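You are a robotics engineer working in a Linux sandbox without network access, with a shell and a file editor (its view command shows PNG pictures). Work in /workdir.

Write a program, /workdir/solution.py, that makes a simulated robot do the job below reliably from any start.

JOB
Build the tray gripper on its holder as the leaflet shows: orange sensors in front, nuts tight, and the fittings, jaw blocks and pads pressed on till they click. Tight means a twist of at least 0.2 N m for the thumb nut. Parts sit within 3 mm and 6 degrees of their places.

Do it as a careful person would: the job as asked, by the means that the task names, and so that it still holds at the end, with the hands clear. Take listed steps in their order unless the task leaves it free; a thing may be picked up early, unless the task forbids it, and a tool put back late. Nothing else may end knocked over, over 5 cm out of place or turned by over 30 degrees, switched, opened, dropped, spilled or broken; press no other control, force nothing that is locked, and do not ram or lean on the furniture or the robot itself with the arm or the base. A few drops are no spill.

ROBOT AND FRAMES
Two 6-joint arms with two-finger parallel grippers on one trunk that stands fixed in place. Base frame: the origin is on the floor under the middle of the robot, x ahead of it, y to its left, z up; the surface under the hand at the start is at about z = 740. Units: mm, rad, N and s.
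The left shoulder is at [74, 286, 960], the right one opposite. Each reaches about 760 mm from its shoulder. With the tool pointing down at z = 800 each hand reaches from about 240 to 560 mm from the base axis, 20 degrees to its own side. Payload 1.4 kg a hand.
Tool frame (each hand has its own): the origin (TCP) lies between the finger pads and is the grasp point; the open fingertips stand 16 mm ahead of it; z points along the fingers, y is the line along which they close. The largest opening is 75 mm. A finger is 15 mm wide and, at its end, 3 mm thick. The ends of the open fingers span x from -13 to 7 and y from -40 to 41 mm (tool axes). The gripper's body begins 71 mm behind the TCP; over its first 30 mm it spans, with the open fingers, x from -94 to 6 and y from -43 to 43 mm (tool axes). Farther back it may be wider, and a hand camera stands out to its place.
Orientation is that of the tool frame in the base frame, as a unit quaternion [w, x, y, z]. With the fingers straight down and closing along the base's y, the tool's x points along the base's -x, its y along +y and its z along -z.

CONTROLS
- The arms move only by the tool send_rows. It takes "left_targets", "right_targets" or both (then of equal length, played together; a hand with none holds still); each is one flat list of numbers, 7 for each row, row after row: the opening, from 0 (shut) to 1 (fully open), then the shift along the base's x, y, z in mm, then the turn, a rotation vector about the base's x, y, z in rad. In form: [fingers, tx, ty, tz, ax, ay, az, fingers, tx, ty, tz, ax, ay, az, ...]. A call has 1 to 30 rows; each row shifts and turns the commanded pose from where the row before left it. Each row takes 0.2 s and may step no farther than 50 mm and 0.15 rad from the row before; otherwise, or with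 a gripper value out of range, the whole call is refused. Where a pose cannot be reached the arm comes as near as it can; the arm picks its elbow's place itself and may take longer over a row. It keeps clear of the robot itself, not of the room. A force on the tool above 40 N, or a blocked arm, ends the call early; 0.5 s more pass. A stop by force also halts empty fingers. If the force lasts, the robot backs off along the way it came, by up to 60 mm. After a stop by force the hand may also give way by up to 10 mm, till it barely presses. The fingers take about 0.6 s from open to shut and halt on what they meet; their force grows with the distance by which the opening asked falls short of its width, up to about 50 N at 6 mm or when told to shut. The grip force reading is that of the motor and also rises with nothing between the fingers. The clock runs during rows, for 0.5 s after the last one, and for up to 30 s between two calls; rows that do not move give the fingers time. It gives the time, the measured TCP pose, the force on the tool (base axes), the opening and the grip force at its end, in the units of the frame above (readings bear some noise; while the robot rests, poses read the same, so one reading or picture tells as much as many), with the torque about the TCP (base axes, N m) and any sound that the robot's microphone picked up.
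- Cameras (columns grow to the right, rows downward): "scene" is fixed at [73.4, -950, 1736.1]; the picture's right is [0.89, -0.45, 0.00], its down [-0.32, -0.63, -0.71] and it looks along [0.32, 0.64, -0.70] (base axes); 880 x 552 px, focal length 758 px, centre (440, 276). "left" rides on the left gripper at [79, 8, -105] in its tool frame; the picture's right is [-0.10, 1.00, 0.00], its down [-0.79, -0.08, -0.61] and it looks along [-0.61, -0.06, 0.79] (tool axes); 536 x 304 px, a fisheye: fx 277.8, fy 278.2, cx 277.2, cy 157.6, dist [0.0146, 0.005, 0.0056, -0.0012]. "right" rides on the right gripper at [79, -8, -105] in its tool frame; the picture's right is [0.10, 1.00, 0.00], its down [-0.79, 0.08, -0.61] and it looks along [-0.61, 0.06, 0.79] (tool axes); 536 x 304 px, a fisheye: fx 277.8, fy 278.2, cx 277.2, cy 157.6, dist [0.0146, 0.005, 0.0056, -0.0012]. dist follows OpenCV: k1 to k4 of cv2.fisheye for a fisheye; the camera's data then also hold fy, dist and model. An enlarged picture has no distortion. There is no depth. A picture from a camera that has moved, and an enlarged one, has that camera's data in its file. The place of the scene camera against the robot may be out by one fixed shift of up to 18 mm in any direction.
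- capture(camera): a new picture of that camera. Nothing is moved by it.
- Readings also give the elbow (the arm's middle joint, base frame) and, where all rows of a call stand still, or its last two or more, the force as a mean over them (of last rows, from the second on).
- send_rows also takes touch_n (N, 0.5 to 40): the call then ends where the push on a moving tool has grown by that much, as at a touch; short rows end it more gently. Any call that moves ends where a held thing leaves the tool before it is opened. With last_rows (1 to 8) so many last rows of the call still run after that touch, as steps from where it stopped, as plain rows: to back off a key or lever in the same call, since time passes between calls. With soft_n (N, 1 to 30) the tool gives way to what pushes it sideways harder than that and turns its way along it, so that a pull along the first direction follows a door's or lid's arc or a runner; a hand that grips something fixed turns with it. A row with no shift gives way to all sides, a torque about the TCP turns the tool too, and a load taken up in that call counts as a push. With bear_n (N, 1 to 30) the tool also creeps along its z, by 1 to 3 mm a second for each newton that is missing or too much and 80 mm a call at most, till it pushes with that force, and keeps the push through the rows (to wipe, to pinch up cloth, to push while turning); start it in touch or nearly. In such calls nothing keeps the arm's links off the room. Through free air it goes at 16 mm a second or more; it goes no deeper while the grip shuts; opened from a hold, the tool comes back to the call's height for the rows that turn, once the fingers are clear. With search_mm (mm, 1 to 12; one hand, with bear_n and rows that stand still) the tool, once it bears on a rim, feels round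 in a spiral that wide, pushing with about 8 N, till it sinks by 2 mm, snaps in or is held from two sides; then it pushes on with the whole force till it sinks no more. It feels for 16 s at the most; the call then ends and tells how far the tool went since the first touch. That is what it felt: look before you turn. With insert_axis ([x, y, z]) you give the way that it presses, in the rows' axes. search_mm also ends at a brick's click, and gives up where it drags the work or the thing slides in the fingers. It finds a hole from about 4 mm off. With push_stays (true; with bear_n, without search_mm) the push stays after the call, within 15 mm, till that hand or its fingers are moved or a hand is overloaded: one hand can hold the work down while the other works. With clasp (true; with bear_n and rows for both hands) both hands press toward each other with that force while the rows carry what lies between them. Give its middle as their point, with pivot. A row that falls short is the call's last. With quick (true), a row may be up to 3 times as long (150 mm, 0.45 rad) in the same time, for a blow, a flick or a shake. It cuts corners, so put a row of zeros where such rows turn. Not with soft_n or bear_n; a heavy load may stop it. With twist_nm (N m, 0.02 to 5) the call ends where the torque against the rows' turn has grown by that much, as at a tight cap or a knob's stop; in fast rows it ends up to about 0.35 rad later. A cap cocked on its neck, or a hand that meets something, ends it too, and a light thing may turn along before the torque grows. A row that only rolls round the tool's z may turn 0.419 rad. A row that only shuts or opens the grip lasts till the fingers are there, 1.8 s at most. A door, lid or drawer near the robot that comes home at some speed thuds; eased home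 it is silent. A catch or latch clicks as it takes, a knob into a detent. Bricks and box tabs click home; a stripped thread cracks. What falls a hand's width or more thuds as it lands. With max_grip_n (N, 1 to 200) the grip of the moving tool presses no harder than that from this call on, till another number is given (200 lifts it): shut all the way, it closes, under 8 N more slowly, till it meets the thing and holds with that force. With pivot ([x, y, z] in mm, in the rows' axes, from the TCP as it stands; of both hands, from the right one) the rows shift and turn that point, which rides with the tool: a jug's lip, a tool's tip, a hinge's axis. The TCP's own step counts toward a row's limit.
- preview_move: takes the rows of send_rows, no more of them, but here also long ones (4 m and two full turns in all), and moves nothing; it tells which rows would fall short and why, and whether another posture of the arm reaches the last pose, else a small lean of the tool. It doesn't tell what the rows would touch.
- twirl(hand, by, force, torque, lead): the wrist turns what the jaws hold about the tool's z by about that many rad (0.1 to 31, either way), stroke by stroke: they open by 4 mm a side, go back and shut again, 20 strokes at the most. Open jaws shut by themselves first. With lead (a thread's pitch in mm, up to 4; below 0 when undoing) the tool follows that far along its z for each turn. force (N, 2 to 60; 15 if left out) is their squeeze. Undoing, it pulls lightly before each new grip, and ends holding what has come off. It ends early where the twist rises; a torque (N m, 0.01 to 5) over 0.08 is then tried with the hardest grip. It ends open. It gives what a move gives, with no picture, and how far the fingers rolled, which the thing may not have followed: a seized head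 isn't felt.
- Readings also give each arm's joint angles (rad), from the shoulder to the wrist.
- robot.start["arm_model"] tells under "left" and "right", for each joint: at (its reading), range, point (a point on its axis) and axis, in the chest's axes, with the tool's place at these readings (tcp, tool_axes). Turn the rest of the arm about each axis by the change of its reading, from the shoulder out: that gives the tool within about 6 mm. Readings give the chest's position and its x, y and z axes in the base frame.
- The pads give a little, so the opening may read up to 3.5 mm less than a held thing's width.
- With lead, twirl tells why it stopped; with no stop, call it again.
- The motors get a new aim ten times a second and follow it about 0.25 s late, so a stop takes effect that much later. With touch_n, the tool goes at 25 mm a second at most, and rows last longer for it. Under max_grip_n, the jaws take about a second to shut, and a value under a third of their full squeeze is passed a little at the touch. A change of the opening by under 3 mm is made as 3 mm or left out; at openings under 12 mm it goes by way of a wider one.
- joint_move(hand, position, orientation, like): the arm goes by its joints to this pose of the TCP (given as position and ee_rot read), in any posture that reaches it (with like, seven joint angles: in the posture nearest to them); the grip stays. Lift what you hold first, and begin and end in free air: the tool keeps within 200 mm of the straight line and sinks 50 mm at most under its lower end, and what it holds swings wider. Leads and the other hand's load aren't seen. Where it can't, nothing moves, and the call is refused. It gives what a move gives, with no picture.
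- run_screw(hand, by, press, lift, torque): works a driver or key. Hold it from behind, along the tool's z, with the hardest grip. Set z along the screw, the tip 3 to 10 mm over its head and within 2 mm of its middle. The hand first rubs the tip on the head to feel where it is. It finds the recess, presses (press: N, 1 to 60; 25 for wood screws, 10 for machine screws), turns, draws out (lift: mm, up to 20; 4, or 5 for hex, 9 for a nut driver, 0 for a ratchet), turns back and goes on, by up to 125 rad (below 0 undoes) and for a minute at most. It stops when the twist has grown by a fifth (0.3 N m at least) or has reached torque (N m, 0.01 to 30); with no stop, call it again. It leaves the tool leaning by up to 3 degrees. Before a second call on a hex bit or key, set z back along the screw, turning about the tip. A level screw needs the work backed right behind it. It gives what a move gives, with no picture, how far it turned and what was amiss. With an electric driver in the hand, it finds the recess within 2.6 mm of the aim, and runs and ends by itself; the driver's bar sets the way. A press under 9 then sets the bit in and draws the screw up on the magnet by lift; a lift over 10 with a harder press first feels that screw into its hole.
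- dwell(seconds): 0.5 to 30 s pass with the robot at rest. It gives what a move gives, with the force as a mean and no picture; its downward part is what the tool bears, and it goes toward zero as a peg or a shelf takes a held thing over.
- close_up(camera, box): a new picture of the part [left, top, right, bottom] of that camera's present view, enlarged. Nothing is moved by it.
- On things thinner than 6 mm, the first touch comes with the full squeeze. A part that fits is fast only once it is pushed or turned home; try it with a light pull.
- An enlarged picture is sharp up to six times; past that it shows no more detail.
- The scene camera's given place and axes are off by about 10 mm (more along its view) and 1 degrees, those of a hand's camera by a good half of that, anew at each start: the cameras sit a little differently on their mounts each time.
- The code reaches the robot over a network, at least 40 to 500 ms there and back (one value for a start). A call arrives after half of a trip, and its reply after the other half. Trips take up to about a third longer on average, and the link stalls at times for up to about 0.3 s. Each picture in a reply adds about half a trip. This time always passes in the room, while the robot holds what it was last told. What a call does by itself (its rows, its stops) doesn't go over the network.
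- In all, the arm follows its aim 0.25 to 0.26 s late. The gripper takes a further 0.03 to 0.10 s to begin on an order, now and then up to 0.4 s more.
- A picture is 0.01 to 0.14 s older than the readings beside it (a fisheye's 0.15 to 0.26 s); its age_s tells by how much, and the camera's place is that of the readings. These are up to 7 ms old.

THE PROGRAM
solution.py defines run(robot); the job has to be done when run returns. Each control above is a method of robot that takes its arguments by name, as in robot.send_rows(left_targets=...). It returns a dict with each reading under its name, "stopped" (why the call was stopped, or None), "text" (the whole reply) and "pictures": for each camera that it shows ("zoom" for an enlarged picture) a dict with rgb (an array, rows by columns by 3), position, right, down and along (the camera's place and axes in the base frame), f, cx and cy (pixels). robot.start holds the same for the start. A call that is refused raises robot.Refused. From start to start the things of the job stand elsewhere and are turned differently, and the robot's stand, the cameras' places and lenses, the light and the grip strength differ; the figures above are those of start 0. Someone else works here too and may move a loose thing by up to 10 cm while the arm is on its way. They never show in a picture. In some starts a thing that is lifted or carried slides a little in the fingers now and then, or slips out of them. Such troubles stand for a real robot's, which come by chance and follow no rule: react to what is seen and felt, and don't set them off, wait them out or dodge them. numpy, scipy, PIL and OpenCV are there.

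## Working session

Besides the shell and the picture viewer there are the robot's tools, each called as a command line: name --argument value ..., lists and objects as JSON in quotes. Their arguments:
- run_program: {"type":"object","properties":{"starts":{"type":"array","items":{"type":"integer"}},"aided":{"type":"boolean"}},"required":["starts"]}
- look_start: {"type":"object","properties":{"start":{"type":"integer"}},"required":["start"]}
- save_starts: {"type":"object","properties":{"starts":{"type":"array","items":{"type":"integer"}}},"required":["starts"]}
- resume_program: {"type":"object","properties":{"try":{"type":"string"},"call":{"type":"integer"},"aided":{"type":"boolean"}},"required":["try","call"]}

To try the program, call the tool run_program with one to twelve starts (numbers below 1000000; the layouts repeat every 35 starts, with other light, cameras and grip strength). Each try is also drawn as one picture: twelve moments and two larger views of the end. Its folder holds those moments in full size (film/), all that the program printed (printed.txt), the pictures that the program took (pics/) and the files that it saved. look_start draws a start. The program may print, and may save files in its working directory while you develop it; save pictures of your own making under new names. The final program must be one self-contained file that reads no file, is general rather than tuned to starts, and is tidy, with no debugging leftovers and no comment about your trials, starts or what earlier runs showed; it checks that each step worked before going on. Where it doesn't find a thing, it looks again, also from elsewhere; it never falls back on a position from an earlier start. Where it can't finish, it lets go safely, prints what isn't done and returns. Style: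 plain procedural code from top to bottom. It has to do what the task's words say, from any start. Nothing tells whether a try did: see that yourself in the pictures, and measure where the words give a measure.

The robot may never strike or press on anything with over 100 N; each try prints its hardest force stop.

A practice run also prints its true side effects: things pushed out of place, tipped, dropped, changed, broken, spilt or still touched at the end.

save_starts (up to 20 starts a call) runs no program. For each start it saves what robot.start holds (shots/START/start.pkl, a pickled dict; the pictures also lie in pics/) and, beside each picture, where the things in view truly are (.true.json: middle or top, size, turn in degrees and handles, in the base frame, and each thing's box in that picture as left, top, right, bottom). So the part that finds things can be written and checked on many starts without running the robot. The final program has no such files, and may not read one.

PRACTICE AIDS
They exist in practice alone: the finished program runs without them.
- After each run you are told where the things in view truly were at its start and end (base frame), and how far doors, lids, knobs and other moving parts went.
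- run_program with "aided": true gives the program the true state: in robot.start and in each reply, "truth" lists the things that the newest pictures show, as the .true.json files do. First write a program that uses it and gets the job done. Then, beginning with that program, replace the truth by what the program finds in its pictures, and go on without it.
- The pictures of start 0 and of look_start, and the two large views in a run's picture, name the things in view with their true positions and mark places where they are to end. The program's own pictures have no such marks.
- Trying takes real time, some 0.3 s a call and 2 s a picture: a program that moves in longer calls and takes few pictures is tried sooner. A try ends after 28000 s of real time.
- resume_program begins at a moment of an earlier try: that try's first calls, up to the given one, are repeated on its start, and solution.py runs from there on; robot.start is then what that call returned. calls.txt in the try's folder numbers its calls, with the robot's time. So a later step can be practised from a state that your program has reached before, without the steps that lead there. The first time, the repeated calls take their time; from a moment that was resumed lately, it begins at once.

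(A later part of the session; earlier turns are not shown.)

```bash
cd /workdir; cat src/30_arm.py src/40_filter.py src/60_plan.py
```

```text
# ---------------------------------------------------------------------------------- the arms
# Joint values: swing, upper arm from the vertical, elbow bend, wrist pitch, side tilt, roll.

BASE = {"left": np.array([60., 300., 960.]), "right": np.array([60., -300., 960.])}
UPPER_ARM, FOREARM, WRIST_LINK, FOREARM_KINK = 264., 252.3, 74., .2402
WRIST = np.array([-43.7, 0., -166.3])  # in the tool frame
LOWEST = np.array([-1.9, -.9, .2, -1.47, -1.45, -1.99])
HIGHEST = np.array([1.9, 1.9, 2.65, 1.47, 1.45, 1.99])
STIFFNESS = np.array([350, 520, 320, 28, 25, 15]) * 1e3  # N mm per rad

# An idle arm waits here, out of the way, with its camera on the holder.
PARKED = {"left": np.array([.82, -.15, 1.72, 1.28, -.87, 1.2]), "right": np.array([-.82, -.15, 1.72, 1.28, .87, -1.2])}


def joints_for(hand, T, bias=0.):
    """The joint values of tool frames, and how far their readings keep from the limits (below 0: out of reach)."""
    w, z = apply(T, WRIST) - BASE[hand], T[..., :3, 2]
    swing = np.arctan2(w[..., 1], w[..., 0])
    out = np.stack([np.cos(swing), np.sin(swing), 0 * swing], axis=-1)
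    side = np.cross(Z, out)
    lean = (z * side).sum(-1)
    pitch = np.arctan2((z * out).sum(-1), z[..., 2]) % (2 * np.pi)
    r = (w * out).sum(-1) - 20 - WRIST_LINK * np.sin(pitch)
    h = w[..., 2] - WRIST_LINK * np.cos(pitch)
    cosine = (r * r + h * h - UPPER_ARM ** 2 - FOREARM ** 2) / (2 * UPPER_ARM * FOREARM)
    bend = np.arccos(np.clip(cosine, -1, 1))
    upper = np.arctan2(r, h) - np.arctan2(FOREARM * np.sin(bend), UPPER_ARM + FOREARM * np.cos(bend))
    level = side - z * lean[..., None]
    roll = np.arctan2((level * T[..., :3, 0]).sum(-1), (level * T[..., :3, 1]).sum(-1))
    q = np.stack([swing, upper, bend, pitch - upper - bend - FOREARM_KINK, np.arcsin(np.clip(lean, -1, 1)), roll], axis=-1)
    return q, np.minimum(q - bias - LOWEST, HIGHEST - q + bias).min(-1)


def skeleton(hand, q):
    """The tool frames of joint values, with a point on each joint's axis and the axes."""
    swing, upper, bend, wrist, lean, roll = (q[..., i, None] for i in range(6))
    out = np.cos(swing) * X + np.sin(swing) * Y
    side = np.cross(Z, out)
    link = [np.sin(a) * out + np.cos(a) * Z for a in (upper, upper + bend, upper + bend + FOREARM_KINK + wrist)]
    shoulder = BASE[hand] + 20 * out
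    elbow = shoulder + UPPER_ARM * link[0]
    cuff = elbow + FOREARM * link[1]
    centre = cuff + WRIST_LINK * link[2]
    z = np.cos(lean) * link[2] + np.sin(lean) * side
    level = np.cos(lean) * side - np.sin(lean) * link[2]
    y = np.cos(roll) * level + np.sin(roll) * np.cross(z, level)
    R = np.stack([np.cross(y, z), y, z], axis=-1)
    points = np.stack([BASE[hand] + 0 * out, shoulder, elbow, cuff, centre, centre], axis=-2)
    axes = np.stack([Z + 0 * out, side, side, side, np.cross(link[2], side), z], axis=-2)
    return frame(R, centre - R @ WRIST), points, axes


def gravity_torques(T, points, axes, load):
    """The torque of the links' weight and of the load (kg) on each joint, in N m."""
    masses = (((points[1] + points[2]) / 2, 1.4, 2), ((points[2] + points[3]) / 2, 1., 3), (points[3], .45, 4),
              (points[4], .4, 5), (apply(T, (-40, 0, -100)), .9, 6), (T[:3, 3], load, 6))
    return sum((np.cross(p - points, -Z) * axes).sum(1) * mass * 9.81e-3 * (np.arange(6) < joints) for p, mass, joints in masses)


# ---------------------------------------------------------------------------------- the estimate
# world["x"] and world["P"] are the mean and covariance of all errors. An arm has, per joint, an
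# offset, a give under weight, a play by direction and a wobble that changes as it moves. A thing
# (a camera too) has a small twist on its frame, which is given in the frame of what it is on.
# world["odds"] tells how likely each point of TABLE_GRID is to hold a thing that is missing.

TABLE_GRID = np.stack(np.meshgrid(np.arange(190, 811, 20.), np.arange(-640, 641, 20.), [TABLE + 9]), axis=-1).reshape(-1, 3)
WOBBLE = np.array([.05, .05, .06, .15, .15, .15]) * DEG
ARM_MEAN = np.r_[np.zeros(6), 0, .03, .02, .6, .3, .3, -.08, -.02, -.02, -.03, -.05, -.03, np.zeros(6)] * DEG
ARM_SIGMA = np.r_[np.r_[.8, .6, .6, 2, 2, 2, 0, .05, .06, .4, .5, .5, .05, .04, .04, .1, .1, .1] * DEG, WOBBLE]


def new_errors(mean, covariance):
    """Adds entries to the estimate and gives their slice."""
    n = len(world["x"])
    world["x"] = np.r_[world["x"], mean]
    world["P"] = np.pad(world["P"], (0, len(mean)))
    world["P"][n:, n:] = covariance
    return slice(n, len(world["x"]))


def new_thing(kind):
    return {"kind": kind, "at": new_errors(np.zeros(6), np.eye(6)), "on": None, "base": np.eye(4), "known": False, "done": False}


def locate_hand(arm, read):
    """The true tool frame for a reading, and how it changes with the estimate."""
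    _, points, axes = skeleton(arm["name"], joints_for(arm["name"], read)[0])
    load = KINDS[arm["holds"]["kind"]]["mass"] if arm["holds"] else 0
    factors = np.array([np.ones(6), gravity_torques(read, points, axes, load), arm["lag"], np.ones(6)])
    errors = (world["x"][arm["at"]].reshape(4, 6) * factors).sum(0)
    T, J = np.eye(4), np.zeros((6, len(world["x"])))
    J[:, arm["at"]] = np.tile(np.c_[np.cross(points, axes), axes].T, 4) * factors.ravel()
    for point, axis, error in zip(points, axes, errors):
        R = turn(axis * error)
        T = T @ frame(R, point - R @ point)
    return T @ read, J


def locate(thing):
    """The frame of an arm's tool or of a thing in the base frame, and how it changes with the estimate."""
    if thing is None:
        return np.eye(4), np.zeros((6, len(world["x"])))
    if thing["kind"] == "hand":
        return locate_hand(thing, thing["read"])
    T, J = locate(thing["on"])
    T = T @ thing["base"] @ twist(world["x"][thing["at"]])
    J[:, thing["at"]] += adjoint(T)
    return T, J


def pose(thing):
    return locate(thing)[0]


def middle(thing):
    return apply(pose(thing), SHAPES[thing["kind"]]["middle"])


def relation(thing, other):
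    """The frame of a thing in that of another, and how it changes (as a twist of the thing)."""
    (T, J), (U, K) = locate(thing), locate(other)
    return inverse(U) @ T, adjoint(inverse(T)) @ (J - K)


def reading_for(arm, T):
    """What the arm reads when its tool truly is at T."""
    read = T
    for _ in range(4):
        read = read @ inverse(locate_hand(arm, read)[0]) @ T
    return read


def put(thing, on, base, covariance):
    """Gives a thing a new place and forgets the old one."""
    at = thing["at"]
    thing.update(on=on, base=base, known=True)
    world["x"][at], world["P"][at], world["P"][:, at] = 0, 0, 0
    world["P"][at, at] = covariance


def attach(thing, on, spin=np.eye(4)):
    """Lets a thing ride on something else, from where it is; spin moves its frame within its own symmetry."""
    base, H = relation(thing, on)
    A = np.eye(len(world["x"]))
    A[thing["at"]] = adjoint(inverse(spin)) @ H
    world["P"] = A @ world["P"] @ A.T
    world["x"][thing["at"]] = 0
    thing.update(on=on, base=base @ spin)


def forget(thing):
    """Gives up a thing's place. It is most likely to be found near there."""
    world["odds"] = np.exp(-.5 * (length((TABLE_GRID - middle(thing))[:, :2]) / 75) ** 2) + .004
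    thing.update(known=False, on=None)


def loosen(thing, covariance):
    world["P"][thing["at"], thing["at"]] += covariance


def play(thing, along, around, point=None):
    """A covariance for a thing that shifts and turns about its middle, with the axes of the base frame."""
    A = adjoint(frame(pose(thing)[:3, :3].T, SHAPES[thing["kind"]]["middle"] if point is None else point))
    return without_spin(thing["kind"], A @ spread(np.zeros(3), along, around) @ A.T)


def without_spin(kind, covariance):
    keep = np.r_[np.ones(5), 1e-2 if KINDS[kind].get("sides") == ROUND else 1]
    return covariance * np.outer(keep, keep)


def wobble_of(arm):
    return slice(arm["at"].stop - 6, arm["at"].stop)


def shake(arm, amount, extra=0.):
    """After a move of that many rad, part of the wobble is new."""
    at, kept = wobble_of(arm), np.exp(-amount / .6)
    world["x"][at] *= kept
    world["P"][at] *= kept
    world["P"][:, at] *= kept
    world["P"][at, at] += np.diag(WOBBLE ** 2) * (1 - kept ** 2 + extra)


def correct(measure, weight, pull=0.):
    """Takes in a measurement: measure() gives values h and their change; they cost h.weight.h / 2 - pull.h."""
    x, P = world["x"].copy(), world["P"]
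    for _ in range(3):
        h, H = measure()
        gain = P @ H.T @ np.linalg.inv(np.eye(len(h)) + weight @ H @ P @ H.T)
        world["x"] = x + gain @ (pull - weight @ (h - H @ (world["x"] - x)))
    P = P - gain @ weight @ (H @ P)
    world["P"] = (P + P.T) / 2


def correct_relation(thing, other, T, weight, pull=0.):
    """Takes in that a thing is at T in the frame of another, in the directions that have weight."""
    def measure():
        U, H = relation(thing, other)
        return untwist(inverse(T) @ U), H
    correct(measure, weight, pull)


def other_arm(arm):
    return world[HANDS[arm["name"] == "left"]]


def things(*kinds):
    return [t for t in world["things"] if t["known"] and (not kinds or t["kind"] in kinds)]


def bodies(but=()):
    """The shapes and frames of all that stands about."""
    return [(SHAPES[t["kind"]], pose(t)) for t in things() if not any(t is b for b in but)] + [(SHELF, np.eye(4))]


# ---------------------------------------------------------------------------------- keeping clear

def finger_at(z, column):
    return np.interp(z, FINGER[::-1, 0], FINGER[::-1, column])


def hand_balls(hand):
    """Balls that fill a gripper: x, y, z, radius, and the side to which they move as it opens."""
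    balls = [(x, y, -76, 15, 0) for x in (-85, -59, -32, -6) for y in (-33, -11, 11, 33)]
    balls += [(-44, 0, -110, 33, 0), (-44, 0, -140, 33, 0), (89, 8 if hand == "left" else -8, -119, 16, 0)]
    balls += [(x, 0, -119, 10, 0) for x in (0, 22, 44, 66)]
    for z in (14.8, 11.5, 7.5, 2.5, -3, -10, -18, -27, -37, -50):
        r, back = finger_at(z, 2) / 2, finger_at(z, 1)
        for x in np.linspace(back + r, 6 - r, int((6 - back - 2 * r) / (2.5 + 1.5 * r)) + 2):
            balls += [(x, side * r, z, r, side) for side in (-1, 1)]
    return np.array(balls, float)


BALLS = {hand: hand_balls(hand) for hand in HANDS}


def balls_at(hand, T, gap):
    """The centres and radii of a gripper's balls; the farther from the tips, the more room they are given."""
    balls = BALLS[hand]
    centres = balls[:, :3] + np.multiply.outer(np.multiply.outer(gap, balls[:, 4] / 2), Y)
    return apply(T, centres), balls[:, 3] + .03 * length(balls[:, :3] - 16 * Z).clip(10, 120) - .3


def arm_balls(hand, q):
    joints = skeleton(hand, q)[1]
    elbow, cuff, wrist = (joints[..., i, None, :] for i in (2, 3, 4))
    return np.concatenate([elbow + (cuff - elbow) * np.linspace(0, 1, 6)[:, None], wrist], axis=-2), np.r_[np.full(6, 50.), 46.]


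def distance_to(body, points):
    """A lower bound for how far points, in a shape's frame, are from it."""
    best = np.inf
    for planes, (low, high) in zip(body["planes"], body["boxes"]):
        boxed = length(np.maximum(0, np.maximum(low - points, points - high)))
        depth = depth_outside(planes, points)
        best = np.minimum(best, np.where(boxed > 0, np.maximum(depth, boxed), depth))
    return best


def clearance(centres, radii, obstacles, enough):
    """For each set of balls, how far it keeps from the table and the obstacles, up to enough."""
    points, radii = centres.reshape(-1, 3), np.broadcast_to(radii, centres.shape[:-1]).ravel()
    room = np.minimum(points[:, 2] - radii - TABLE, enough)
    x, y, floor, reach = points[:, 0].copy(), points[:, 1].copy(), points[:, 2] - radii - enough, radii + enough
    for body, T in obstacles:
        corners = apply(T, body["corners"])
        low, high = corners.min(0), corners.max(0)
        near = np.flatnonzero((floor < high[2]) & (np.abs(y - (low[1] + high[1]) / 2) < reach + (high[1] - low[1]) / 2))
        near = near[np.abs(x[near] - (low[0] + high[0]) / 2) < reach[near] + (high[0] - low[0]) / 2]
        if len(near):
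            room[near] = np.minimum(room[near], distance_to(body, apply(inverse(T), points[near])) - radii[near])
    return room.reshape(centres.shape[:-1]).min(-1)


def robot_clearance(hand, T, gap, obstacles, enough, load=None):
    """How far an arm with its tool at the frames T keeps from the obstacles; load: points that ride on the tool."""
    sets = [balls_at(hand, T, gap), arm_balls(hand, joints_for(hand, T)[0])]
    sets += [] if load is None else [(apply(T, load), np.zeros(len(load)))]
    return clearance(np.concatenate([s[0] for s in sets], axis=-2), np.concatenate([s[1] for s in sets]), obstacles, enough)


def bias_of(arm, read=None):
    """By how much an arm's joints truly stand off their readings."""
    read = arm["read"] if read is None else read
    return joints_for(arm["name"], locate_hand(arm, read)[0])[0] - joints_for(arm["name"], read)[0]


def load_points(arm):
    if arm["holds"] is None:
        return None
    body = SHAPES[arm["holds"]["kind"]]
    return apply(relation(arm["holds"], arm)[0], np.vstack([body["corners"][::3], body["edges"][::4, :3]]))


def shortest_route(costs):
    """The cheapest chain of stops from stop 0 to stop 1, or None."""
    best, before = costs[0].copy(), np.zeros(len(costs), int)
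    for _ in range(4):
        through = best[:, None] + costs
        before = np.where(through.min(0) < best - 1e-9, through.argmin(0), before)
        best = np.minimum(best, through.min(0))
    route = [1]
    while route[0]:
        route.insert(0, before[route[0]])
    return route if np.isfinite(best[1]) else None


def stops_near(arm, T):
    """Joint values through which a tool may leave the frame T, or come to it."""
    inward, end = unit((BASE[arm["name"]] - T[:3, 3]) * [1, 1, 0]), joints_for(arm["name"], T)[0]
    stops = [shift(up * Z + back * inward) @ T for up in (0, 40, 90, 160) for back in (0, 70, 150) if up or back]
    stops += [shift(up * Z) @ T @ shift(-45 * Z) for up in (0, 50)]
    q, margin = joints_for(arm["name"], np.array(stops), bias_of(arm))
    return [*q[margin > 0], *(np.r_[end[0], upper, 1.4, wrist, end[4] / 2, end[5]] for upper, wrist in ((0, 1.1), (.25, .5)))]


def odd_stops(arm, T, is_clear):
    """Stops in any direction that a hemmed-in tool can reach from the frame T, the highest first."""
    end = joints_for(arm["name"], T)[0]
    q = end + world["random"].normal(size=(150, 6)) * [.2, .2, .25, .3, .3, .3]
    q = np.clip(q, LOWEST + bias_of(arm), HIGHEST + bias_of(arm))
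    heights = balls_at(arm["name"], skeleton(arm["name"], q)[0], 0.)[0][..., 2].min(1)
    return [stop for stop in q[np.argsort(-heights)[:90]] if is_clear(end, stop, 3)][:8]


def find_path(arm, goal, gap):
    """Joint values that lead an arm's tool to the frame goal and keep clear, or None."""
    hand, load, other = arm["name"], load_points(arm), other_arm(arm)
    obstacles, ends = bodies(but=[arm["holds"]]) + [(hand_shape(other["gap"]), pose(other))], np.array([pose(arm), goal])
    tight, low = (robot_clearance(hand, ends, gap, *args, load) - 1 for args in ((obstacles, 14), ([], 60)))

    def effort(a, b):
        tips = skeleton(hand, a)[0][..., :3, 3] - skeleton(hand, b)[0][..., :3, 3]
        return np.maximum(length(tips) / 300, np.abs(a - b).max(-1) * .9) + .15

    def is_clear(a, b, ample):
        """The room that is asked for grows from what there is at the ends; with ample room, so does the height."""
        T = skeleton(hand, np.linspace(a, b, int(effort(a, b) * 30) + 2))[0]
        away = length(T[:, None, :3, 3] - ends[:, :3, 3])
        if ample > 10 and (robot_clearance(hand, T, gap, [], 60, load) < np.minimum(55, (low + .3 * away).min(1))).any():
            return False
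        needed = np.minimum(ample, (tight + .002 * (ample - 3) ** 2 * away).min(1))
        return (robot_clearance(hand, T, gap, obstacles, 14, load) >= needed).all()

    q = np.array([*joints_for(hand, ends)[0], *stops_near(arm, ends[0]), *stops_near(arm, ends[1])])
    for i, ample in enumerate((13, 8, 8, 3)):
        if i == 2:
            q = np.array([*q, *odd_stops(arm, ends[0], is_clear), *odd_stops(arm, ends[1], is_clear)])
        costs, checked = effort(q[:, None], q), set()
        while route := shortest_route(costs):
            legs = [leg for leg in zip(route, route[1:]) if leg not in checked]
            if not legs:
                return q[route]
            for a, b in legs:
                checked |= {(a, b), (b, a)}
                if not is_clear(q[a], q[b], ample):
                    costs[a, b] = costs[b, a] = np.inf
                    break
    return None


# ---------------------------------------------------------------------------------- choosing grips

BACK_OFF = 42.  # how far the open hand backs off a part along the fingers


def grips_of(kind):
    """The ways to hold a part: tool frames in the part's frame, the widths and the costs."""
    if kind in world["grips"]:
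        return world["grips"][kind]
    body, facts, found = SHAPES[kind], KINDS[kind], []
    for point, axis, width, halves, cost in facts["pinches"]:
        grid = np.meshgrid(*(np.linspace(-h, h, int(2 * h) + 1) for h in halves))
        pinched = np.stack(grid, axis=-1).reshape(-1, 3) + point
        for y in (axis,) if facts["sides"] > 2 else (axis, -axis):
            z = X if axis[2] else -Z
            for R in turn(np.outer(np.arange(40) * 9 * DEG, y)) @ np.c_[np.cross(y, z), y, z]:
                for depth in (2, 8, 12.5, 16.5):
                    T = frame(R, point - depth * R[:, 2])
                    u, _, w = apply(inverse(T), pinched).T
                    touching = pinched[(u < 5.6) & (u > finger_at(w, 1) + .4) & (w < 15.6) & (w > -16)]
                    hold = np.sqrt(12 * touching.var(0).sum()) if len(touching) > 2 else 0
                    if hold > 3:
                        lever = length((touching.mean(0) - body["middle"]) * (1 - np.abs(axis)))
                        found.append((T, width, cost + (14 + 4 * facts["mass"] * lever) / hold))
    frames, widths, costs = (np.array(column) for column in zip(*found))
    centres, _ = balls_at("left", frames, widths + 1.5)
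    radii = BALLS["left"][:, 3] + 5 * (BALLS["left"][:, 4] == 0)
    fine = (distance_to(body, centres) - radii).min(1) > 0
    world["grips"][kind] = {"frames": frames[fine], "widths": widths[fine], "costs": costs[fine]}
    return world["grips"][kind]


def opening_for(width, skew=0.):
    return np.minimum(width + 10. + 70 * abs(skew), 75.)


def skewed(thing, skew):
    """A turn of a part about the vertical through its middle, in its own frame."""
    centre = SHAPES[thing["kind"]]["middle"]
    return shift(centre) @ about(pose(thing)[2, :3], skew) @ shift(-centre)


def spins_of(kind, seated=False):
    sides = ROUND if seated and kind == "nut" else KINDS[kind]["sides"]
    return about(Z, np.arange(sides) * 2 * np.pi / sides)


def posture_costs(hand, tools, way_out, bias, slack=0.):
    """What it costs to work with the tool at these frames, apart from obstacles; infinite out of reach."""
    margin = joints_for(hand, tools, bias)[1] + .04 * slack
    near = margin > 0
    for T in (tools[near] @ shift(-BACK_OFF * Z), shift(way_out) @ tools[near]):
        margin[near] = np.minimum(margin[near], joints_for(hand, T, bias)[1] + .02 + .04 * slack)
    view = np.arcsin(tools[..., 2, :3] @ unit(np.array([79., 0., -105.])))
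    costs = ((view - 46 * DEG) / (30 * DEG)) ** 2 + 2 * tools[..., 2, 1] ** 2 + .1 / (np.maximum(margin, 0) + .03)
    return np.where(margin > .025, costs, np.inf)


def tool_costs(hand, tools, gaps, way_out, obstacles, slack=0.):
    """What it costs to take or leave a part with the tool at these frames; infinite where the arm cannot.
    A slack of 1 gives up the safety margins."""
    cost = posture_costs(hand, tools, way_out, bias_of(world[hand]), slack)
    gaps = np.broadcast_to(gaps, cost.shape)
    for before, after, needed in ((0 * Z, 0 * Z, 1.), (0 * Z, -BACK_OFF * Z, 4.), (way_out, 0 * Z, 2.), (0 * Z, -.4 * BACK_OFF * Z, 1.5)):
        near = np.isfinite(cost)
        if near.any():
            room = robot_clearance(hand, shift(before) @ tools[near] @ shift(after), gaps[near], obstacles, 8) - needed + 1.3 * slack
            cost[near] += np.where(room > 0, .5 / (np.abs(room) + .3), np.inf)
    return cost


def station_costs(thing, T, way_out, seated=False, slack=0., skew=0.):
    """The cost of taking or leaving a part at the frame T, by arm, grip and spin of the part.
    With a skew, the fingers come at that angle about the vertical, so that they turn the part as they shut."""
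    grips, obstacles = grips_of(thing["kind"]), bodies(but=[] if skew else [thing])
    tools = T @ skewed(thing, skew) @ spins_of(thing["kind"], seated) @ grips["frames"][:, None]
    gaps = opening_for(grips["widths"], skew)[:, None]
    return np.array([tool_costs(hand, tools, gaps, way_out, obstacles, slack) for hand in HANDS])


def way_out_of(thing):
    """The shift that frees a part from where it is."""
    if thing["on"] is None:
        return 30 * Z
    return pose(thing)[:3, 2] * (KINDS[thing["kind"]]["travel"] + 12)


def seat_of(step):
    return pose(step["on"]) @ step["seat"]


def way_to(step, beyond=12.):
    """The shift from a seat to where a part is clear of it by that much."""
    return seat_of(step)[:3, 2] * (KINDS[step["kind"]]["travel"] + beyond)


def free_spots(thing):
    """Open places on the table, spread over its near part."""
    grid = np.stack(np.meshgrid(np.arange(290, 561, 18.), np.arange(-396, 397, 18.), [TABLE + 5]), axis=-1).reshape(-1, 3)
    room = np.min([distance_to(body, apply(inverse(T), grid)) for body, T in bodies(but=[thing])], axis=0)
    room = np.minimum(room - SHAPES[thing["kind"]]["radius"], 70)
    cells = (grid[:, 0] > 420) * 100 + np.round(grid[:, 1] / 150)
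    best = [np.flatnonzero(cells == c)[room[cells == c].argmax()] for c in np.unique(cells)]
    return [grid[i, :2] for i in best if room[i] > 14]


def layovers(thing):
    """Frames in which a part may be set down on its way, with rough costs by arm and grip."""
    kind, grips, spots = thing["kind"], grips_of(thing["kind"]), free_spots(thing)
    frames, costs = [], []
    for rest, price in LAYOVERS[kind]:
        upright_round = KINDS[kind]["sides"] > 2 and abs(rest[2, 2]) > .9
        places = np.array([resting(kind, about(Z, yaw * DEG) @ rest, *spot) for spot in spots
                           for yaw in range(0, 1 if upright_round else 360, 20)])
        tools = spins_of(kind)[:None if KINDS[kind]["sides"] > 2 else 1] @ grips["frames"][:, None]
        gaps = np.broadcast_to(opening_for(grips["widths"])[:, None], tools.shape[:2])
        room = clearance(*balls_at("left", places[0] @ tools, gaps), [], 8) - 1
        cost = np.full((len(places), 2) + room.shape, np.inf, np.float32)
        for i, hand in enumerate(HANDS):
            postures = posture_costs(hand, places[:, None] @ tools[room > 0], 30 * Z, bias_of(world[hand]))
            cost[:, i][:, room > 0] = postures + .5 / (room[room > 0] + .3) + price / 2
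        frames.append(places)
        costs.append(cost.min(-1))
    return np.concatenate(frames), np.concatenate(costs), np.repeat([p for _, p in LAYOVERS[kind]], [len(f) for f in frames])


def plan(thing, seat, at_seat, shunned, slack, skew):
    """The next leg of a part's way to its seat: cost, arm, grip, where it goes and whether that is the seat."""
    kind, grips, leg = thing["kind"], grips_of(thing["kind"]), 5.
    start = station_costs(thing, pose(thing), way_out_of(thing), False, slack, skew)
    taking = start.min(-1) + grips["costs"] + shunned
    if not np.isfinite(taking.min() + at_seat.min()):
        return None
    onward, stop = at_seat.min(-1), np.full(taking.shape, -1)
    exact = {}
    if (taking + onward).min() > taking.min() + onward.min() + leg + 2:
        frames, rough, prices = layovers(thing)
        middles = apply(frames, SHAPES[kind]["middle"])
        for tries in range(31):
            rough[~np.isin(np.arange(len(frames)), list(exact))] += np.inf if tries == 30 else 0
            onward, stop, routes = at_seat.min(-1), np.full(taking.shape, -1), []
            for _ in range(3):
                leaving = (rough + (onward + grips["costs"])).reshape(len(frames), -1)
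                routes.append((stop, leaving.argmin(1)))
                through = rough + (leaving.min(1) + leg)[:, None, None]
                stop = np.where(through.min(0) < onward, through.argmin(0), stop)
                onward = np.minimum(onward, through.min(0))
            unsure, i = [], stop.flat[(taking + onward).argmin()]
            for earlier, choices in routes[::-1]:
                if i >= 0:
                    unsure += [i] * (i not in exact)
                    i = earlier.flat[choices[i]]
            for i in unsure:
                rough[(length(middles - middles[i]) < 40) & ~np.isin(np.arange(len(frames)), list(exact))] += .15
                exact[i] = station_costs(thing, frames[i], 30 * Z)
                rough[i] = exact[i].min(-1) + prices[i] / 2
            if not unsure:
                break
    h, g = np.unravel_index((taking + onward).argmin(), taking.shape)
    if not np.isfinite(taking[h, g] + onward[h, g]):
        return None
    i, spin = stop[h, g], skewed(thing, skew) @ spins_of(kind)[start[h, g].argmin()]
    target = seat @ spins_of(kind, True)[at_seat[h, g].argmin()] if i < 0 else frames[i] @ spins_of(kind)[exact[i][h, g].argmin()]
    return {"cost": taking[h, g] + onward[h, g], "arm": world[HANDS[h]], "spin": spin, "grip": grips["frames"][g],
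            "width": grips["widths"][g], "slack": slack, "skew": skew, "target": target, "final": i < 0}


def next_leg(step, shunned):
    """The part that is best taken for a step and its next leg, by bolder grips where there is no safe one. None if there is none."""
    parts = [t for t in things(step["kind"]) if not t["done"]]
    for slack, skews in ((0, [0]), (1, [0]), (.5, [-15, 15]), (2, [0]), (1, [-30, 30]), (1.5, [-45, 45])) if parts else ():
        at_seat = station_costs(parts[0], seat_of(step), way_to(step), True, slack)
        legs = [(t, leg) for t in parts for skew in skews if t["on"] is None or not skew
                if (leg := plan(t, seat_of(step), at_seat, shunned, slack, skew * DEG))]
        if legs:
            return min(legs, key=lambda pair: pair[1]["cost"])
    return None
```

```bash
cd /workdir; cat src/70_motion.py src/90_run.py
```

```text
# ---------------------------------------------------------------------------------- moving

def tool_reading(reply, hand):
    w, x, y, z = reply[hand + "_ee_rot"]
    return frame(Rotation.from_quat([x, y, z, w]).as_matrix(), reply[hand + "_position"])


def listen(reply):
    world["clicks"] += any(sound in str(reply.get("heard", "")) for sound in ("snap", "click"))


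def note(reply):
    """Takes over the readings of a reply."""
    for hand in HANDS:
        arm = world[hand]
        arm.update(read=tool_reading(reply, hand), gap=reply[hand + "_finger_gap"], force=np.array(reply[hand + "_force"]))
        if arm["holds"] and arm["gap"] < arm["width"] - 5:
            forget(arm["holds"])
            arm["holds"] = None
    listen(reply)


def send(arm, frames=(), rest=1, shut=(), start=None, **options):
    """Sends the tool through frames, given as it would read them, with the fingers shut in those rows.
    Its aim is taken to be at start, or else where it is. Gives the last reply."""
    hand, before = arm["name"], arm["read"]
    frames = np.array([before if start is None else start, *frames])
    steps = [np.r_[b[:3, 3] - a[:3, 3], turn_vector(b[:3, :3] @ a[:3, :3].T)] for a, b in zip(frames, frames[1:])]
    rows = [[arm["opening"] * (i not in shut), *map(float, step)] for i, step in enumerate(steps + [np.zeros(6)] * rest)]
    for i in range(0, len(rows), 30):
        reply = world["robot"].send_rows(**{hand + "_targets": sum(rows[i:i + 30], [])}, **options)
        note(reply)
        if reply["stopped"]:
            break
    free = len(frames) > 1 and start is None and not reply["stopped"]
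    q = joints_for(hand, frames if free else np.array([before, arm["read"]]))[0]
    for change in np.diff(q, axis=0):
        arm["lag"] = np.clip(arm["lag"] + change / .0016, -1, 1)
    shake(arm, np.abs(q[-1] - q[0]).max(), .02)
    return reply


def set_jaws(arm, gap):
    arm["opening"] = float(gap) / 75
    return send(arm)


def glide(arm, goal, pace=14., **options):
    """Moves the tool straight to a frame, by that many mm a row."""
    start, end = arm["read"], reading_for(arm, goal)
    count = int(max(length(end[:3, 3] - start[:3, 3]) / pace, angle_between(start, end) / .08)) + 1
    return send(arm, between(start, end, count), **options)


def miss(arm, goal, point=16 * Z):
    """How far a point of the tool is from where it would be with the tool at goal, and the angle between the two."""
    T = pose(arm)
    return length(apply(T, point) - apply(goal, point)), angle_between(T, goal)


def creep(arm, goal, within, point=16 * Z):
    """Glides to a frame, and corrects once more if the joints' friction leaves the tool off it."""
    for _ in range(2):
        distance, angle = miss(arm, goal, point)
        if distance < within and angle < within * DEG:
            break
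        share = 1 - .25 * (distance < 2)
        if glide(arm, pose(arm) @ twist(share * untwist(inverse(pose(arm)) @ goal)))["stopped"]:
            break


def push(arm, way, force, pace=3.):
    """Moves the tool by up to way, until it meets that force. Tells whether it did."""
    start, count = arm["read"], int(length(way) / pace) + 1
    if send(arm, shift(np.outer(np.arange(1, count + 1) / count, way)) @ start, 0, touch_n=force)["stopped"]:
        return True
    beyond = start[:3, 3] + way - arm["read"][:3, 3]
    if length(beyond) > 2.5:
        send(arm, shift(np.outer([-.5, -1], beyond)) @ arm["read"], 0)
    return False


def lean(arm, force, point, ahead=0., wiggle=0.):
    """Goes a few mm ahead, presses with a point of the tool, wiggles sideways by so many mm, and eases off again.
    Each joint's aim is set off by just what it gives under that force, so nothing is twisted or pushed aside."""
    hand, as_read = arm["name"], arm["read"] @ inverse(pose(arm))
    force = as_read[:3, :3] @ force
    there = shift(ahead * unit(force)) @ arm["read"]
    q = joints_for(hand, there)[0]
    _, points, axes = skeleton(hand, q)
    give = np.cross(axes, apply(as_read, point) - points) @ force / STIFFNESS
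    give = np.clip(q + give, np.minimum(q, LOWEST), np.maximum(q, HIGHEST)) - q
    count = int(max(length(force) / 6 + 1, np.abs(give).sum() / .1)) + 1
    aims = [*between(arm["read"], there, 2)] if ahead else []
    aims += [*skeleton(hand, q + np.outer(np.arange(1, count + 1) / count, give))[0]]
    if wiggle:
        circle = turn(np.outer(np.arange(9) * 2 * np.pi / 5, unit(force))) @ unit(np.cross(force, X))
        aims += [*(shift(wiggle * np.r_[.5, .7, .8, .9, 1, 1, 1, 1, 0][:, None] * circle) @ aims[-1])]
    if not send(arm, aims, start=arm["read"])["stopped"]:
        send(arm, between(aims[-1], arm["read"], count), 0, start=aims[-1])


def follow(arm, path):
    """Goes along true joint values, more slowly round their corners."""
    hand, q = arm["name"], [path[0]]
    for a, b in zip(path, path[1:]):
        T = skeleton(hand, np.linspace(a, b, 41))[0]
        turns = angle_between(T[1:], T[:-1])
        way = np.r_[0, np.cumsum(np.maximum(length(np.diff(T[:, :3, 3], axis=0)) / 44, turns / .13))]
        spent = np.r_[0, np.cumsum(np.diff(way) / np.minimum(.4 + .6 * np.minimum(way[1:], way[-1] - way[:-1]), 1))]
        q += list(np.linspace(a, b, 41)[0] + np.outer(
            np.interp(np.linspace(0, spent[-1], int(spent[-1]) + 2)[1:], spent, np.linspace(0, 1, 41)), b - a))
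    biases = np.linspace(bias_of(arm), bias_of(arm, reading_for(arm, skeleton(hand, path[-1])[0])), len(q))
    return not send(arm, skeleton(hand, np.array(q) - biases)[0][1:], rest=2)["stopped"]


def travel(arm, goal, gap=None):
    """Takes the tool to a frame on a free way, with the other arm parked. Opens empty fingers to gap on the way."""
    other = other_arm(arm)
    if not other["parked"] and goal is not None:
        travel(other, None)
    arm["parked"] = goal is None
    goal = skeleton(arm["name"], PARKED[arm["name"]])[0] if goal is None else goal
    load = arm["holds"]
    if gap is not None:
        arm["opening"] = float(gap) / 75
    for _ in range(2):
        path = find_path(arm, goal, max(arm["gap"], gap or 0))
        if path is None or arm["holds"] is not load:
            return False
        if follow(arm, path) and miss(arm, goal)[0] < 6:
            return arm["holds"] is load
    return False


# ---------------------------------------------------------------------------------- looking

def snap(arm, pixels=None, least=45):
    """A picture of an arm's camera: the whole view, or a close-up that takes in these pixels of it."""
    robot, hand = world["robot"], arm["name"]
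    world["pictures"] += 1
    if pixels is None:
        reply = robot.capture(camera=hand)
    else:
        size = arm["lens"]["size"]
        low, high = np.clip(pixels.min(0), 0, size), np.clip(pixels.max(0), 0, size)
        half = int(np.clip((high - low).max() / 2 + 8, least, size[1] / 2))
        centre = np.clip((low + high) / 2, half, size - half).astype(int)
        reply = robot.close_up(camera=hand, box=np.r_[centre - half, centre + half].tolist())
    listen(reply)
    return read_picture(arm, reply["pictures"][hand if pixels is None else "zoom"])


def look_at(arm, points, but=(), least=70):
    """A close-up of points in the base frame, with the bearings that it gives taken in."""
    pic = snap(arm, project(arm["lens"], apply(inverse(pose(arm["camera"])), points)), least)
    observe_fingers(pic)
    take_bearings(pic, but)
    return pic


def corners_of(thing):
    return apply(pose(thing), SHAPES[thing["kind"]]["corners"])


def missing():
    """The kinds of which some thing's place is not known, those that are easily told first."""
    return [kind for kind in KINDS if any(t["kind"] == kind and not t["known"] for t in world["things"])]


def sight(arm, T, points, obstacles=None):
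    """How well, from 0 to 1, an arm's camera sees points with the tool at the frames T. With obstacles, for one frame."""
    camera = T @ arm["camera"]["base"]
    seen = apply(inverse(camera), points)
    pixels = project(arm["lens"], seen)
    well = inside(arm["lens"], pixels, 25) * (pixels[..., 1] < arm["lens"]["centre"][1] + 20) * np.clip(1.7 - length(seen) / 300, 0, 1)
    return well if obstacles is None else well * ~hidden(camera[:3, 3], points, obstacles + [(hand_shape(75), T)])


def go_and_see(points, been, but=()):
    """Takes the camera that can do it best to a new place from which these points show. Gives its arm, or None."""
    views, obstacles = [], bodies(but)
    for arm in (world[hand] for hand in HANDS if not world[hand]["holds"]):
        q = world["random"].uniform((-1.4, -.4, .6, 0, -.8, -1.6), (1.4, 1.3, 2.4, 1.4, .8, 1.6), (6000, 6))
        tools = skeleton(arm["name"], q)[0]
        eyes = tools @ arm["camera"]["base"]
        fine = (tools[:, 2, 3] > TABLE + 90) & (tools[:, 0, 3] > 240) & (eyes[:, 2, 2] < -.5)
        tools = tools[fine & np.all([length(eyes[:, :3, 3] - eye) > 110 for eye in been + [0 * Z]], axis=0)]
        tools = tools[np.argsort(-sight(arm, tools, points).mean(1) + .1 * length(tools[:, :3, 3] - points.mean(0)) / 300)[:60]]
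        tools = tools[robot_clearance(arm["name"], tools, 75., bodies(), 30) > 25][:14]
        views += [(sight(arm, T, points, obstacles).mean() + .05 * (not arm["parked"]), arm, T) for T in tools]
    for _, arm, T in sorted(views, key=lambda view: -view[0])[:3]:
        if travel(arm, T, 75):
            been.append(pose(arm["camera"])[:3, 3])
            return arm
    return None


def inspect(arm, pic):
    """Recognises the fixtures in a whole view, and loose parts in close-ups of the spots that are left."""
    observe_fingers(pic)
    take_bearings(pic)
    free = recognise(pic, [kind for kind in missing() if kind in FIXTURES])
    eye = pose(arm["camera"])[:3, 3]
    world["odds"] *= 1 - .8 * sight(arm, pose(arm), TABLE_GRID, bodies())
    for pixels, _ in blobs(pic, (free > 1) & (pic["colours"][0][..., GREEN] == 0))[:14]:
        distance = length(table_points(pic, pixels).mean(0) - eye)
        if not missing() or distance > 480 or (free[tuple(pixels.astype(int).T[::-1])] > 0).mean() < .4:
            continue
        close = snap(arm, pixels, int(np.clip(18000 / distance, 45, 70)))
        take_bearings(close)
        recognise(close, missing())
        free = open_pixels(pic)


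def viewpoints():
    """Tool frames, high over the table, from which the cameras see all of it."""
    rows = ((270, 990, 0), (400, 975, 12), (500, 955, 28))
    order = ((0, 170), (0, 420), (1, 420), (1, 170), (2, 170), (2, 420))
    return [(world[hand], shift((rows[i][0], side * y, rows[i][1])) @ about(Y, (180 - rows[i][2]) * DEG))
            for hand, side in (("right", -1), ("left", 1)) for i, y in order]


def survey():
    """Looks over the whole table for all things."""
    for arm, T in viewpoints():
        if missing() and travel(arm, T, 75):
            inspect(arm, snap(arm))
    seek(KINDS, 5)


def seek(kinds, views):
    """Looks where missing things are most likely to be, from ever new places, until all of these kinds are found."""
    been = []
    for _ in range(views):
        if not set(kinds) & set(missing()):
            return
        odds = world["odds"] * np.all([distance_to(body, apply(inverse(T), TABLE_GRID)) > 3 for body, T in bodies()], axis=0)
        if arm := go_and_see(world["random"].choice(TABLE_GRID, 120, p=odds / odds.sum()), been):
            inspect(arm, snap(arm))


# ---------------------------------------------------------------------------------- the job

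def begin(robot):
    """Sets up the estimate from the first readings and pictures."""
    world.clear()
    world.update(robot=robot, x=np.zeros(0), P=np.zeros((0, 0)), random=np.random.default_rng(0), pictures=0, clicks=0, grips={},
                 odds=np.where((np.abs(TABLE_GRID[:, 1]) < 520) & (TABLE_GRID[:, 0] < 740), 1, .1))
    for hand in HANDS:
        world[hand] = {"kind": "hand", "name": hand, "at": new_errors(ARM_MEAN, np.diag(ARM_SIGMA ** 2)), "holds": None,
                       "lag": np.zeros(6), "green": np.array([-.25, -.16, 4.6]), "opening": 1., "parked": False}
    note(robot.start)
    for hand in HANDS:
        arm, data = world[hand], robot.start["pictures"][hand]
        arm.update(camera=new_thing("camera"), lens=lens_of(data))
        put(arm["camera"], arm, inverse(arm["read"]) @ camera_frame(data), spread(np.zeros(3), 5, .6))
    world["things"] = [new_thing(kind) for kind in FIXTURES + tuple(step[0] for step in STEPS)]
    world["steps"] = [{"kind": kind, "place": place, "under": under, "part": None} for kind, place, under in STEPS]
    for hand in HANDS:
        pic = read_picture(world[hand], robot.start["pictures"][hand])
        observe_fingers(pic)
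        take_bearings(pic)
        recognise(pic, FIXTURES)


def fit_part(step):
    """Brings a part to its seat, and tries again in other ways after a mishap. Tells whether it sits there."""
    kind, grips = step["kind"], grips_of(step["kind"])
    shunned, doubted = np.zeros((2, len(grips["frames"]))), False
    for _ in range(14):
        seek([kind], 12)
        choice = next_leg(step, shunned)
        if choice is None and doubted:
            return False
        if choice is None:
            doubted = True
            for thing in [t for t in things(kind) if not t["done"] and t["on"] is None]:
                forget(thing)
                seek([kind], 4)
            continue
        thing, leg = choice
        arm = leg["arm"]
        worked = take(thing, leg) and (install(arm, step) if leg["final"] else set_down(arm, leg["target"]))
        if worked and leg["final"] and make_fast(thing, step):
            step["part"], thing["done"] = thing, True
            return True
        if arm["holds"] and not put_away(arm):
            return False
        if not worked:
            shunned[HANDS.index(arm["name"])] += 1.5 * (grips["frames"][:, :3, 2] @ leg["grip"][:3, 2] > .97)
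    return False


def build():
    """Goes through the leaflet's steps for as long as they succeed."""
    survey()
    for step in world["steps"]:
        if step["part"] is None:
            below = [s for s in world["steps"] if s["kind"] == step["under"]]
            under = min(below, key=lambda s: length(s["place"][:3, 3] - step["place"][:3, 3]), default=None)
            step["on"] = under["part"] if under else things("holder")[0]
            step["seat"] = inverse(under["place"]) @ step["place"] if under else step["place"]
            if not fit_part(step):
                break


def finish():
    """Puts down whatever is still held, takes the hands clear and says what is not done."""
    for arm in (world[hand] for hand in HANDS):
        if arm["holds"]:
            put_away(arm)
        if not arm["parked"] and not travel(arm, None):
            back_off(arm)
    undone = [step["kind"] for step in world["steps"] if step["part"] is None]
    print("Not in place: " + ", ".join(undone) if undone else "The tray gripper is built.")


def run(robot):
    begin(robot)
    build()
    finish()
```

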